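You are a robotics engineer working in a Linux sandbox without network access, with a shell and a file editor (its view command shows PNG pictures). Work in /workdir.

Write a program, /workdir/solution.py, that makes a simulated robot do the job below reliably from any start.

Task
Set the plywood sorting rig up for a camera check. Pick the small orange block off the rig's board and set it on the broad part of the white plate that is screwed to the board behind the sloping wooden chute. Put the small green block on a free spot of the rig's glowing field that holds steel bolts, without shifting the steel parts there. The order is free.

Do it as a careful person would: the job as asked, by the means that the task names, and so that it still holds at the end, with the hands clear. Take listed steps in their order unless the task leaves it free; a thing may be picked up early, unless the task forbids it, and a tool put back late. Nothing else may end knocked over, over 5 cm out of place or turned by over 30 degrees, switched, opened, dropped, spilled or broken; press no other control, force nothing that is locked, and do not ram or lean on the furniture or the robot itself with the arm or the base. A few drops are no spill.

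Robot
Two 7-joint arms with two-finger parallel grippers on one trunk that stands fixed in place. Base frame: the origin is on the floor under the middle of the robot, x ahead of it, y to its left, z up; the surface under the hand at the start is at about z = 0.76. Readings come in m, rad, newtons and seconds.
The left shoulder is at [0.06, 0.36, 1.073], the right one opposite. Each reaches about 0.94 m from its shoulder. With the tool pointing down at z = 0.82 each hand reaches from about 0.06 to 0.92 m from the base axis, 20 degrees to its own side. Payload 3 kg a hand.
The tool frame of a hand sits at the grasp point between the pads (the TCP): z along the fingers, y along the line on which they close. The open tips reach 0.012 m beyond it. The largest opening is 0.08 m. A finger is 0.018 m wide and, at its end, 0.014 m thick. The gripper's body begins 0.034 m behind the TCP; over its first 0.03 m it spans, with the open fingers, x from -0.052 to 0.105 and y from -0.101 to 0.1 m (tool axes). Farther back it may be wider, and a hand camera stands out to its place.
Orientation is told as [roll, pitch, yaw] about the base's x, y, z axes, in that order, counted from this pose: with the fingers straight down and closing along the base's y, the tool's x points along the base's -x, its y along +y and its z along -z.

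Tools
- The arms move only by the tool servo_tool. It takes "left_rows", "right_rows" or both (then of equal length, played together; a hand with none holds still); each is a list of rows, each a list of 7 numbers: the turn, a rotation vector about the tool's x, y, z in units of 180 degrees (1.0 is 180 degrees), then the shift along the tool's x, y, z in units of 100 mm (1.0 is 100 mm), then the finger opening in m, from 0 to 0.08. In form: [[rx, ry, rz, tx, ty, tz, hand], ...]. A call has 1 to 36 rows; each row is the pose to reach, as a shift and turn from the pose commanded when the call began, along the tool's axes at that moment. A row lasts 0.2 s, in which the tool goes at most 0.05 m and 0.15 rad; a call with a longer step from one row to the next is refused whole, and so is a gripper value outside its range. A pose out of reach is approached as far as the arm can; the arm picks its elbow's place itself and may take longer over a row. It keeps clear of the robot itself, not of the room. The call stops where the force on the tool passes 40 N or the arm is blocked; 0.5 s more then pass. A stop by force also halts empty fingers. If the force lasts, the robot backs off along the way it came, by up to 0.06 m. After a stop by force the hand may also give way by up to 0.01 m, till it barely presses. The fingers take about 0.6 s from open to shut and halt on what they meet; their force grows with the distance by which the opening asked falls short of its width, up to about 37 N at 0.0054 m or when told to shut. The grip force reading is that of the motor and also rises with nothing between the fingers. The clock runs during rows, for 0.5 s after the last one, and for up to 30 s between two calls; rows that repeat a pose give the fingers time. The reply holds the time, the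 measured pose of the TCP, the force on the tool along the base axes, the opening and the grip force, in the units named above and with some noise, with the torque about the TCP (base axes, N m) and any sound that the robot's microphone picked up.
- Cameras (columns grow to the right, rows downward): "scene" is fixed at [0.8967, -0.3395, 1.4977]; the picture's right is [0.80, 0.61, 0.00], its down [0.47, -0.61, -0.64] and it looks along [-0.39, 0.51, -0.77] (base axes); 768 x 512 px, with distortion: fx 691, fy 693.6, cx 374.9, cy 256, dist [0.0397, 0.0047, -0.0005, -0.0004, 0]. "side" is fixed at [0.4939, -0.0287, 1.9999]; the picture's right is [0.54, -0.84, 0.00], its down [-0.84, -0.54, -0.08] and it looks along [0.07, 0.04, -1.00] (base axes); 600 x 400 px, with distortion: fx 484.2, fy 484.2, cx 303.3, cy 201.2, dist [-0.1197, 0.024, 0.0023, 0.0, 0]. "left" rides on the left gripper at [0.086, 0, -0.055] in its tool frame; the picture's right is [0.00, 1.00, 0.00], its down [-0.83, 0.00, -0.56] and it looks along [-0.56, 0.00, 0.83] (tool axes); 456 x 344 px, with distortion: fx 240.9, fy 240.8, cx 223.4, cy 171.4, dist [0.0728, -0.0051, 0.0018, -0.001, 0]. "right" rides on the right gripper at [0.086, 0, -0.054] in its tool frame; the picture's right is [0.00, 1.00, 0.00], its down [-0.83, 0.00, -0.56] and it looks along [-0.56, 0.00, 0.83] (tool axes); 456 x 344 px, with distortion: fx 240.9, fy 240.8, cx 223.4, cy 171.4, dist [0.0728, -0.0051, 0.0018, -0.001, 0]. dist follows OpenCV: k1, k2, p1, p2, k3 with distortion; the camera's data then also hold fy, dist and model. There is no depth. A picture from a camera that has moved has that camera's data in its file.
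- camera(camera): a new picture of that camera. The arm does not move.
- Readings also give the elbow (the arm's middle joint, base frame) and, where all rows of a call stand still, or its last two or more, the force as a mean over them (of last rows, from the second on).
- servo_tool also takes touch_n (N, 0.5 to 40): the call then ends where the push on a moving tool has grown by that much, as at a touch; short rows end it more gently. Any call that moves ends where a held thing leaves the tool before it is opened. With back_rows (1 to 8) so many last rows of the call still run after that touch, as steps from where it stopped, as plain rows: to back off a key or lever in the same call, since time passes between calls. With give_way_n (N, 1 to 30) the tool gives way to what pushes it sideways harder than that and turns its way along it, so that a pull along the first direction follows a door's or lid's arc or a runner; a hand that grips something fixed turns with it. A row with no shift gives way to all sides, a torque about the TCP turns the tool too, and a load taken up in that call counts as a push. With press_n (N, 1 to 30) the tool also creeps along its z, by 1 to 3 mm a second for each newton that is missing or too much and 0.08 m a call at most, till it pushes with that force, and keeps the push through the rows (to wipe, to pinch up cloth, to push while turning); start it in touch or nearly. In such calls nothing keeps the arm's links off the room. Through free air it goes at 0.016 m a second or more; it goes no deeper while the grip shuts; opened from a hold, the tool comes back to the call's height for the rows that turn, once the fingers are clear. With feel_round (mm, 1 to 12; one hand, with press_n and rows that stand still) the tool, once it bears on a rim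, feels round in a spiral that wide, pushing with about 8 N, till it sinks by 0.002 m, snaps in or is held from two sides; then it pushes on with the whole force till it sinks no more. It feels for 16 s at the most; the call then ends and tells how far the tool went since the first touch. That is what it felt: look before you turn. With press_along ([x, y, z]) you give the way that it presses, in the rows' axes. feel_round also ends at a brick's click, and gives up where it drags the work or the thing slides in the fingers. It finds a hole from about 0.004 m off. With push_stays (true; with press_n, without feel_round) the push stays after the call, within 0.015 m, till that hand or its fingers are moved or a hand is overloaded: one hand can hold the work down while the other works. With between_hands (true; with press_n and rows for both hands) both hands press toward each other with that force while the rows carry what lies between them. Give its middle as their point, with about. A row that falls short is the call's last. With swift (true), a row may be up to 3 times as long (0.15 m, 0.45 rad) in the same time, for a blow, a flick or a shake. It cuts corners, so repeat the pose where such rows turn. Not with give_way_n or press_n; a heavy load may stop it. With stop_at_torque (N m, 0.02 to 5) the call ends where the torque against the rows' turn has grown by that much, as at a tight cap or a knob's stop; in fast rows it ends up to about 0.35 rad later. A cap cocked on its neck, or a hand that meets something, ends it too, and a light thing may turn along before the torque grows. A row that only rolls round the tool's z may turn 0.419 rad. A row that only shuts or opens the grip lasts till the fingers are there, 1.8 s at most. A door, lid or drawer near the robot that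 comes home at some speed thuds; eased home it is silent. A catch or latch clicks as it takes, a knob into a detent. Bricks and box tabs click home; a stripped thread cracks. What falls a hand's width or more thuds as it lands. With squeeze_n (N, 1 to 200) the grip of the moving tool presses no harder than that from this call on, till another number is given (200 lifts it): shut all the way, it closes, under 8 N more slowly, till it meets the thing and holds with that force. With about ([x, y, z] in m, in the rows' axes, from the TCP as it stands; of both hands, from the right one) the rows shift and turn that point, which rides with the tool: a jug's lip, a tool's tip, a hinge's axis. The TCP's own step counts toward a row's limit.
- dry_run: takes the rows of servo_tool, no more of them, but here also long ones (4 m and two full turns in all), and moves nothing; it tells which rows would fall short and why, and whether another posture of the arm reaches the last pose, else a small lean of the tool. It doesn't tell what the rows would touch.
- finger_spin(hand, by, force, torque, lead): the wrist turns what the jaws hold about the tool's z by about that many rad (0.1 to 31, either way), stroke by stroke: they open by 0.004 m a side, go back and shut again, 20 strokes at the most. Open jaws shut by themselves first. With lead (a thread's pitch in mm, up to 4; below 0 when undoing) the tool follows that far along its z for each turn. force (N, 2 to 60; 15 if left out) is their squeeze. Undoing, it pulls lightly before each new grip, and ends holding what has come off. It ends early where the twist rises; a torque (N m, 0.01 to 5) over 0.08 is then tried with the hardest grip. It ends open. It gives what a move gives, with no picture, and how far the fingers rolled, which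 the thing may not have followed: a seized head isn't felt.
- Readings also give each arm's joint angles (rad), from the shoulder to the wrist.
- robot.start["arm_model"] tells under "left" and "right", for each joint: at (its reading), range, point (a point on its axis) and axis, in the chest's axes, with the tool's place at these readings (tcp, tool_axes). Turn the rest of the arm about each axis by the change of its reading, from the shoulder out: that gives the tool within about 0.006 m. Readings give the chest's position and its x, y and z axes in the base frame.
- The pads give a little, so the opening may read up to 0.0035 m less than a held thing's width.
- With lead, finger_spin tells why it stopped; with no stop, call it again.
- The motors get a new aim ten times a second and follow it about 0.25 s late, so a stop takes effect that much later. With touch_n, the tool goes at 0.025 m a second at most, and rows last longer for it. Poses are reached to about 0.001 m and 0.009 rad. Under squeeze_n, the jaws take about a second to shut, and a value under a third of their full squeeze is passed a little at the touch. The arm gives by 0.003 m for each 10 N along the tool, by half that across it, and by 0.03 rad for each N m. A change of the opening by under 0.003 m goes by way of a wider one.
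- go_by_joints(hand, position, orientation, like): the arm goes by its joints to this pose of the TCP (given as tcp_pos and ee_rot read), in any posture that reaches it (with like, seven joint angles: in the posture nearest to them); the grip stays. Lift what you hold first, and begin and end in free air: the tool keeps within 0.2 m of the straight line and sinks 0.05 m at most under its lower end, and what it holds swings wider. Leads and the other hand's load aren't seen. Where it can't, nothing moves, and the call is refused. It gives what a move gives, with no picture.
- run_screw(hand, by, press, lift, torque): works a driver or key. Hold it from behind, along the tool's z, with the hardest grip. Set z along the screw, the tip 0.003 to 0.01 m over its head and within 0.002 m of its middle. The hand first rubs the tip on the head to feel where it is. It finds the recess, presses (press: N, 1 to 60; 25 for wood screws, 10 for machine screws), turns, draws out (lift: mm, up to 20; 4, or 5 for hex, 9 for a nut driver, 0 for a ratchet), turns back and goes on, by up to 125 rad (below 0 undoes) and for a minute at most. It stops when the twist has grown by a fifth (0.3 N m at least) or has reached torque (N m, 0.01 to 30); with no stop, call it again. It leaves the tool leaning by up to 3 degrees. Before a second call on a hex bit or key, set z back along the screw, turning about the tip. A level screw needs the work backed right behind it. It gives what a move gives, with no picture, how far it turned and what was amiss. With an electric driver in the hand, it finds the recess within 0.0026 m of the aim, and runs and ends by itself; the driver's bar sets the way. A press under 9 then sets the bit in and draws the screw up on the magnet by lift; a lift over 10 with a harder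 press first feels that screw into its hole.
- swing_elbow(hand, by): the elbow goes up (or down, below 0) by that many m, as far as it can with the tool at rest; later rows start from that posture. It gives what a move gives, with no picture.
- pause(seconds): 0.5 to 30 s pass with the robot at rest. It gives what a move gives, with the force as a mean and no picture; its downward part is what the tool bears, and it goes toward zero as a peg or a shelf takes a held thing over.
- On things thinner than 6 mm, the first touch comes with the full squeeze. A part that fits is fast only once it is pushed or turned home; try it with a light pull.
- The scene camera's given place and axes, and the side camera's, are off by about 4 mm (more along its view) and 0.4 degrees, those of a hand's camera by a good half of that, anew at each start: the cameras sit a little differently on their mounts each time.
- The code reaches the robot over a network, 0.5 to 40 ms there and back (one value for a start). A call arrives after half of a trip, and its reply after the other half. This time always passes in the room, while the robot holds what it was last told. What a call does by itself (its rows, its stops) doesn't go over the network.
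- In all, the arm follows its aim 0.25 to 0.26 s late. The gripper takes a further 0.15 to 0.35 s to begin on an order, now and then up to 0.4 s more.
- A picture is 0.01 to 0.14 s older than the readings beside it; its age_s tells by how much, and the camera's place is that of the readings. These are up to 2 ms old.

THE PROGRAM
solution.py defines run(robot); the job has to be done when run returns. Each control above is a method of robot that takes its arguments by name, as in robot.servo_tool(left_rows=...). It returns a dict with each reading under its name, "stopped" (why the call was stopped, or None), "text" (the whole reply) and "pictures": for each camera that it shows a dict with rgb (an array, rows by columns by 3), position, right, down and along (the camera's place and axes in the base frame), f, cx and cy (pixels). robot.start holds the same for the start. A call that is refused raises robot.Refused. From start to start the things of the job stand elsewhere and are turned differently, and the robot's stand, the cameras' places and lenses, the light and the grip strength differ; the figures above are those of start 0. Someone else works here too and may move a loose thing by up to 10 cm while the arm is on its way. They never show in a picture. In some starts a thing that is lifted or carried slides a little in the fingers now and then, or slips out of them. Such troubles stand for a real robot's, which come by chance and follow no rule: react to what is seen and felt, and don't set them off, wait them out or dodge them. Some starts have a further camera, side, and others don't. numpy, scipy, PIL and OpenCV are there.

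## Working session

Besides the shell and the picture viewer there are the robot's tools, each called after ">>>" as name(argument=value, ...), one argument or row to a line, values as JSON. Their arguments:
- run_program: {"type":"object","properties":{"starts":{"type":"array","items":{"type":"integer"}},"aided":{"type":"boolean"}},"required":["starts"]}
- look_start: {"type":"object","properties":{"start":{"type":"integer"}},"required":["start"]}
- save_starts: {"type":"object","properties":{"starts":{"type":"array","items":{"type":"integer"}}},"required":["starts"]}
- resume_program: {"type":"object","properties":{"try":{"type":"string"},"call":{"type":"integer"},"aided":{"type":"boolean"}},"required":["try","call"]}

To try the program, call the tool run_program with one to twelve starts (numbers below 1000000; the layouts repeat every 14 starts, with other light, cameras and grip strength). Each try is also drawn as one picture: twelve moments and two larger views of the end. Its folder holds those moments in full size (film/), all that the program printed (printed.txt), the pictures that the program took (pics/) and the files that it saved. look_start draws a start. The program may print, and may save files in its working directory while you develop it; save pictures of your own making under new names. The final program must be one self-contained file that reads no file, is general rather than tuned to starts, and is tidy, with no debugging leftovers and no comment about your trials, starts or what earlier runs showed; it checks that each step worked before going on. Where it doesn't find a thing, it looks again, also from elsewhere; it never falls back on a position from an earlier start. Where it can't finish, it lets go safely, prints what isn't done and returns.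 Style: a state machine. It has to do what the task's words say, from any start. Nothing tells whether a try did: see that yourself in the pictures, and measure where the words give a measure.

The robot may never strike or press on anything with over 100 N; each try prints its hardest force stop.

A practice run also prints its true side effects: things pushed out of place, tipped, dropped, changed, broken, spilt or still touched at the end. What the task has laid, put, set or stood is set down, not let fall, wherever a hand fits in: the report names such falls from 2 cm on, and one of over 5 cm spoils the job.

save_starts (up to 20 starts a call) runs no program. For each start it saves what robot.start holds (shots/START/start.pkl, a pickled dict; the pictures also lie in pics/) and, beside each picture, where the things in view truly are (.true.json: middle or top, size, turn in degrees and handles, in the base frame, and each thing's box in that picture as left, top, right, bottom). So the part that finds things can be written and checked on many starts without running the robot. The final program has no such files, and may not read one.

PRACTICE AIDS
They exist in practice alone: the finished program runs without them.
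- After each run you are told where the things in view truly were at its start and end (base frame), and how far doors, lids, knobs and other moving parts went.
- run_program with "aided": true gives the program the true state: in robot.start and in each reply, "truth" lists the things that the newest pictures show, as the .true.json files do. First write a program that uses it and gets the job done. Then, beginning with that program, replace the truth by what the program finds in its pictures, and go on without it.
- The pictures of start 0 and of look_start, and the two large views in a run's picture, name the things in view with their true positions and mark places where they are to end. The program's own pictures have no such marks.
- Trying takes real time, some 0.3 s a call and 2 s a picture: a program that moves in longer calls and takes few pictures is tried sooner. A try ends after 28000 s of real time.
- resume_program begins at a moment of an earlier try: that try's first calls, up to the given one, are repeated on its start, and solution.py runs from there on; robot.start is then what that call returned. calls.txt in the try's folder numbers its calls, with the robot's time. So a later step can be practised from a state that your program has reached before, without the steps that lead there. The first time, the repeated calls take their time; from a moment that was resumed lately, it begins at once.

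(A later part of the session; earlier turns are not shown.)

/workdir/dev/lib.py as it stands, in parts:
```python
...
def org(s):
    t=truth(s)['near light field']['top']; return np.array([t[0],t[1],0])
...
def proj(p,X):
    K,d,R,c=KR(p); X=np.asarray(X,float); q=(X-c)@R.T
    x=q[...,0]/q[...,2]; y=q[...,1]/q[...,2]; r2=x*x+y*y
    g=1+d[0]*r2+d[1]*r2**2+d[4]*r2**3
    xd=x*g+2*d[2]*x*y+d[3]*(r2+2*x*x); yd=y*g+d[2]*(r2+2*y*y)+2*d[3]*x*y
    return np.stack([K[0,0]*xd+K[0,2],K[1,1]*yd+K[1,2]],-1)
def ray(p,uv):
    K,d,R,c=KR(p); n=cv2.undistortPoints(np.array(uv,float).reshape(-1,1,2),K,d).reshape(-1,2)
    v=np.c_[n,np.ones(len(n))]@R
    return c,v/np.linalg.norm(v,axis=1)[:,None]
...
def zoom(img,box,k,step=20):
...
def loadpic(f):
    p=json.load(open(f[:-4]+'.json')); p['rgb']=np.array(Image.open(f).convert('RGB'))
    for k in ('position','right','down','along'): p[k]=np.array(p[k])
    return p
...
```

View /tmp/o.png

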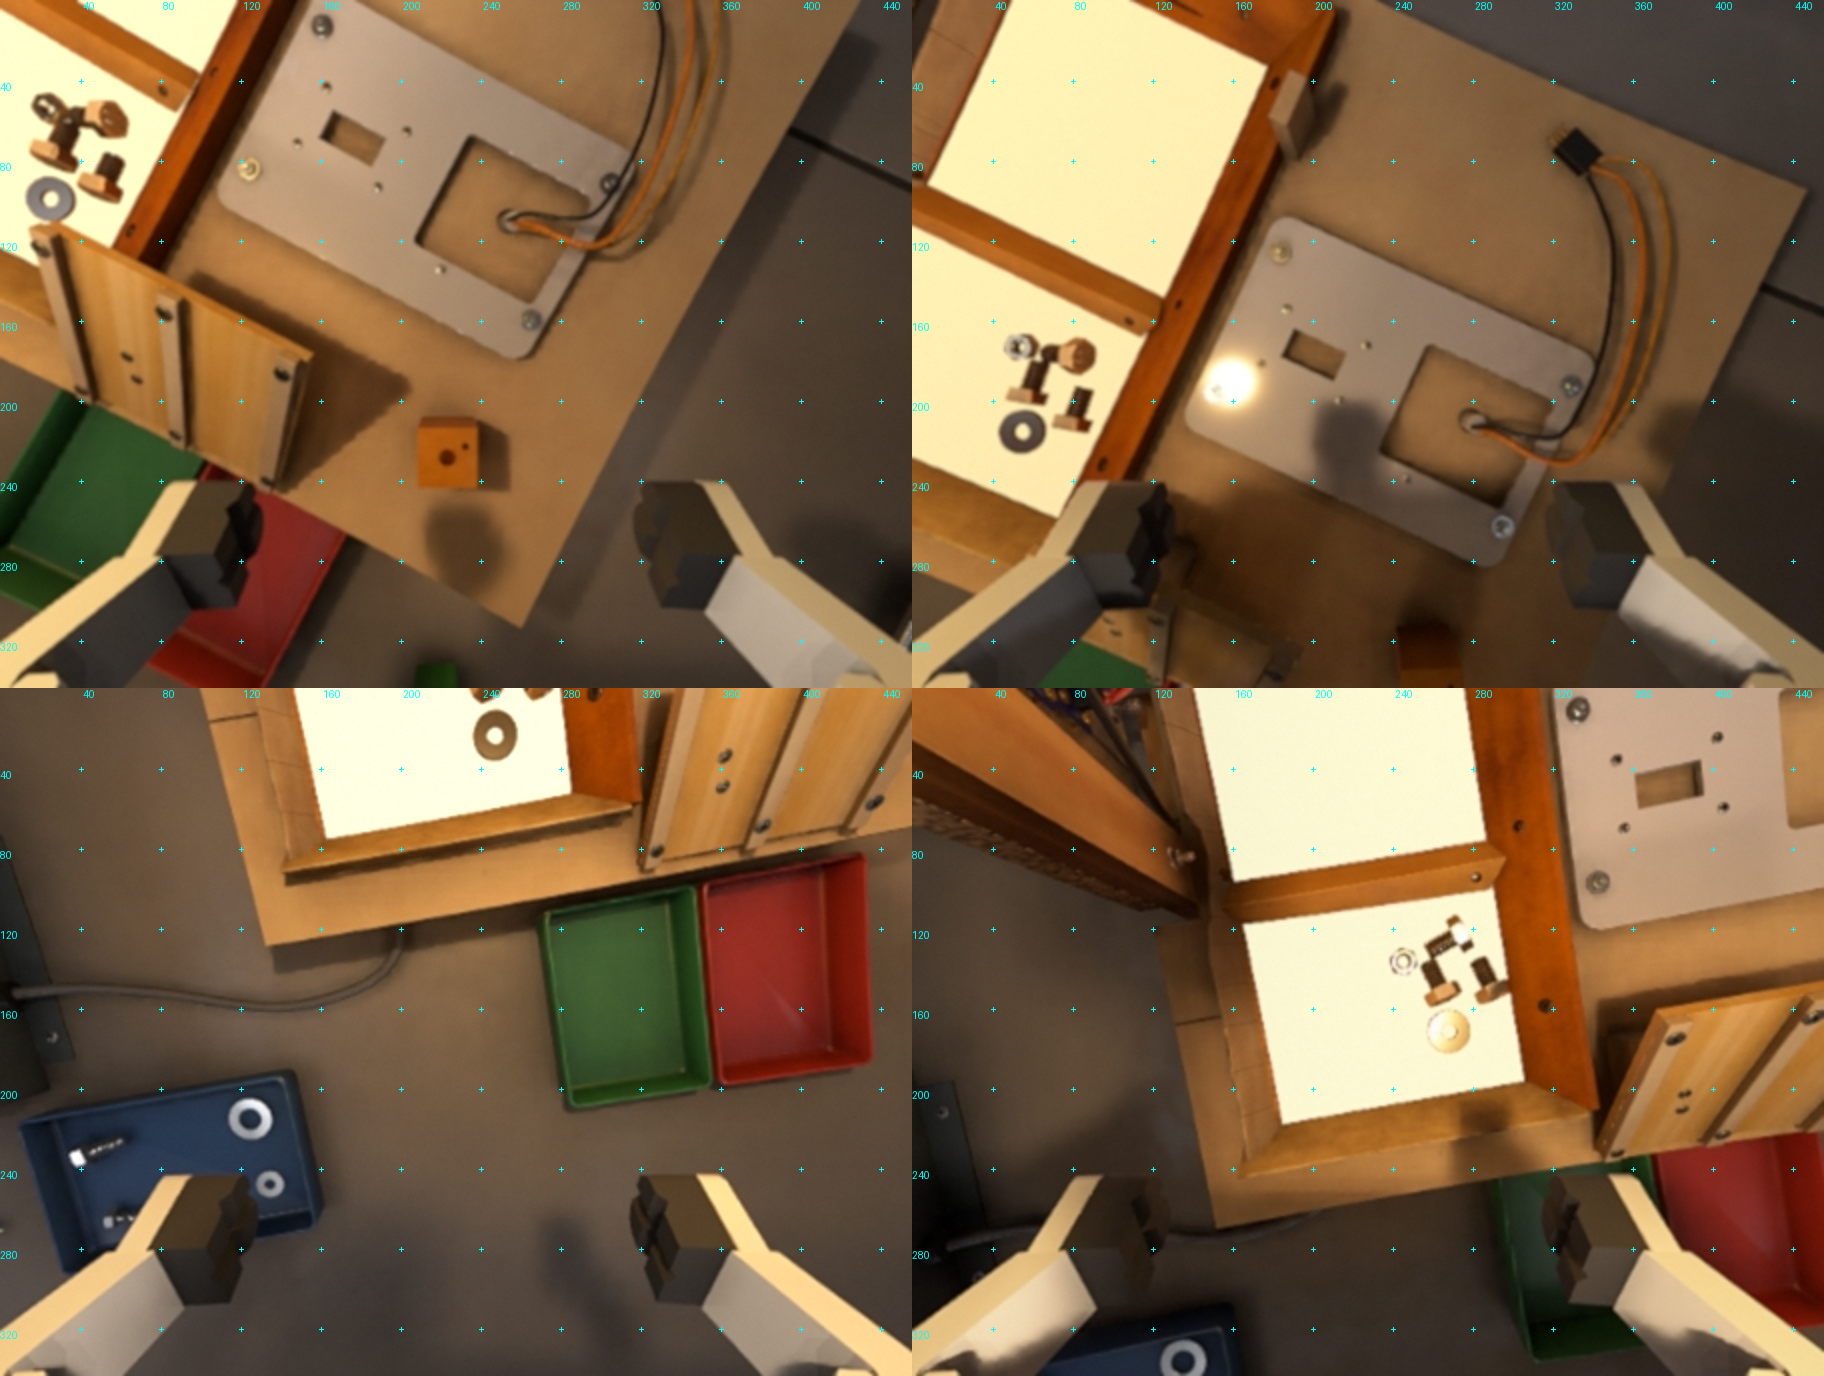

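```bash
cd /workdir/dev; python3 - <<'E'
from lib import *
P='/workdir/runs/002_start1/pics/'; o=org(1)
F=['008_right.png','012_right.png','024_left.png','026_left.png']
def t(*pts):
    A=np.zeros((3,3));b=np.zeros(3);L=[]
    for x,y in pts:
        i=(x>=912)+2*(y>=688); uv=(x%912/2-.5,y%688/2-.5)
        c,v=ray(loadpic(P+F[i]),uv); c=c-o; v=v[0]; M=np.eye(3)-np.outer(v,v);A+=M;b+=M@c;L.append((M,c))
    X=np.linalg.solve(A,b); return (X-[0,0,.82]).round(4),[round(float(np.linalg.norm(M@(X-c))),4) for M,c in L]
print('chute top +y corner',t((58,224),(1658,1008)))
print('chute top +y screw',t((42,247),(1675,1039)))
print('chute mid screw',t((165,313),(1814,1016)))
print('chute low +y screw',t((82,388),(657,851),(1617,1153)))
print('chute low +y corner',t((643,870),(1600,1160)))
print('near wall left top',t((284,871),(1241,1175)))
print('near wall right top',t((634,806),(1593,1112)))
print('right wall near top',t((641,800),(1597,1107)))
print('divider right top',t((1505,859),(1162,322)))
print('right wall screw',t((1544,1005),(1102,464),(130,230)))
print('board near left',t((266,945),(1217,1227)))
for nm,uv,z in [('board near right',(521,627),.82),('chute top -y',(312,353),.885)]:
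    c,v=ray(loadpic(P+F[0]),(uv[0]/2-.5,uv[1]/2-.5)); print(nm,c+v[0]*(z-c[2])/v[0][2]-o)
for nm,uv,z in [('stub',(1290,72),.85),('stub',(1270,120),.85),('stub foot',(1298,160),.82)]:
    c,v=ray(loadpic(P+F[1]),((uv[0]-912)/2-.5,uv[1]/2-.5)); print(nm,c+v[0]*(z-c[2])/v[0][2]-o)
# finger points in tool frame by symmetry is ambiguous; project the nominal finger instead
import pickle
from scipy.spatial.transform import Rotation as Rot
p=loadpic(P+F[0]); tcp=np.array([0.7534, -0.0673, 0.9291]); R=Rot.from_euler('xyz',[0.0, 0.606, -2.651]).as_matrix()@np.diag([-1,1,-1])
print(R.T@(p['position']-tcp))
im=zoom(p['rgb'],(0,200,456,344),4,1000); d=ImageDraw.Draw(im)
for s in(-1,1):
  for x in(-.009,.009):
    for y in(.04,.054):
      u=(proj(p,np.array([tcp+R@[x,s*y,z] for z in(.012,0,-.01,-.02,-.034)]))-[0,200]+.5)*4
      d.line([tuple(a) for a in u],fill='cyan')
      for a in u: d.ellipse([a[0]-3,a[1]-3,a[0]+3,a[1]+3],outline='red')
im.save('/tmp/o.png')
E
```

```text
chute top +y corner (array([-0.0131, -0.0744,  0.0563]), [0.0001, 0.0001])
chute top +y screw (array([-0.0215, -0.076 ,  0.0592]), [0.0008, 0.0008])
chute mid screw (array([-0.0221, -0.1139,  0.0586]), [0.0004, 0.0004])
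chute low +y screw (array([-0.0714, -0.0767,  0.0133]), [0.0011, 0.0004, 0.0008])
chute low +y corner (array([-0.0771, -0.0735,  0.006 ]), [0.0004, 0.0004])
near wall left top (array([-0.0541,  0.0689,  0.0161]), [0.0003, 0.0003])
near wall right top (array([-0.0541, -0.0692,  0.0152]), [0.0002, 0.0002])
right wall near top (array([-0.0525, -0.0716,  0.015 ]), [0.0002, 0.0002])
divider right top (array([ 0.05  , -0.0553,  0.0021]), [0.0007, 0.0007])
right wall screw (array([-0.0099, -0.0602,  0.008 ]), [0.0006, 0.0004, 0.0005])
board near left (array([-0.0794,  0.0882, -0.0001]), [0.0, 0.0])
board near right [-0.07818869 -0.27178644  0.82      ]
chute top -y [-0.01130289 -0.15835295  0.885     ]
stub [ 0.15474843 -0.07019804  0.85      ]
stub [ 0.1363036  -0.07067075  0.85      ]
stub foot [ 0.1367534  -0.07710026  0.82      ]
[ 8.58052591e-02  3.08656633e-05 -5.47814435e-02]
```

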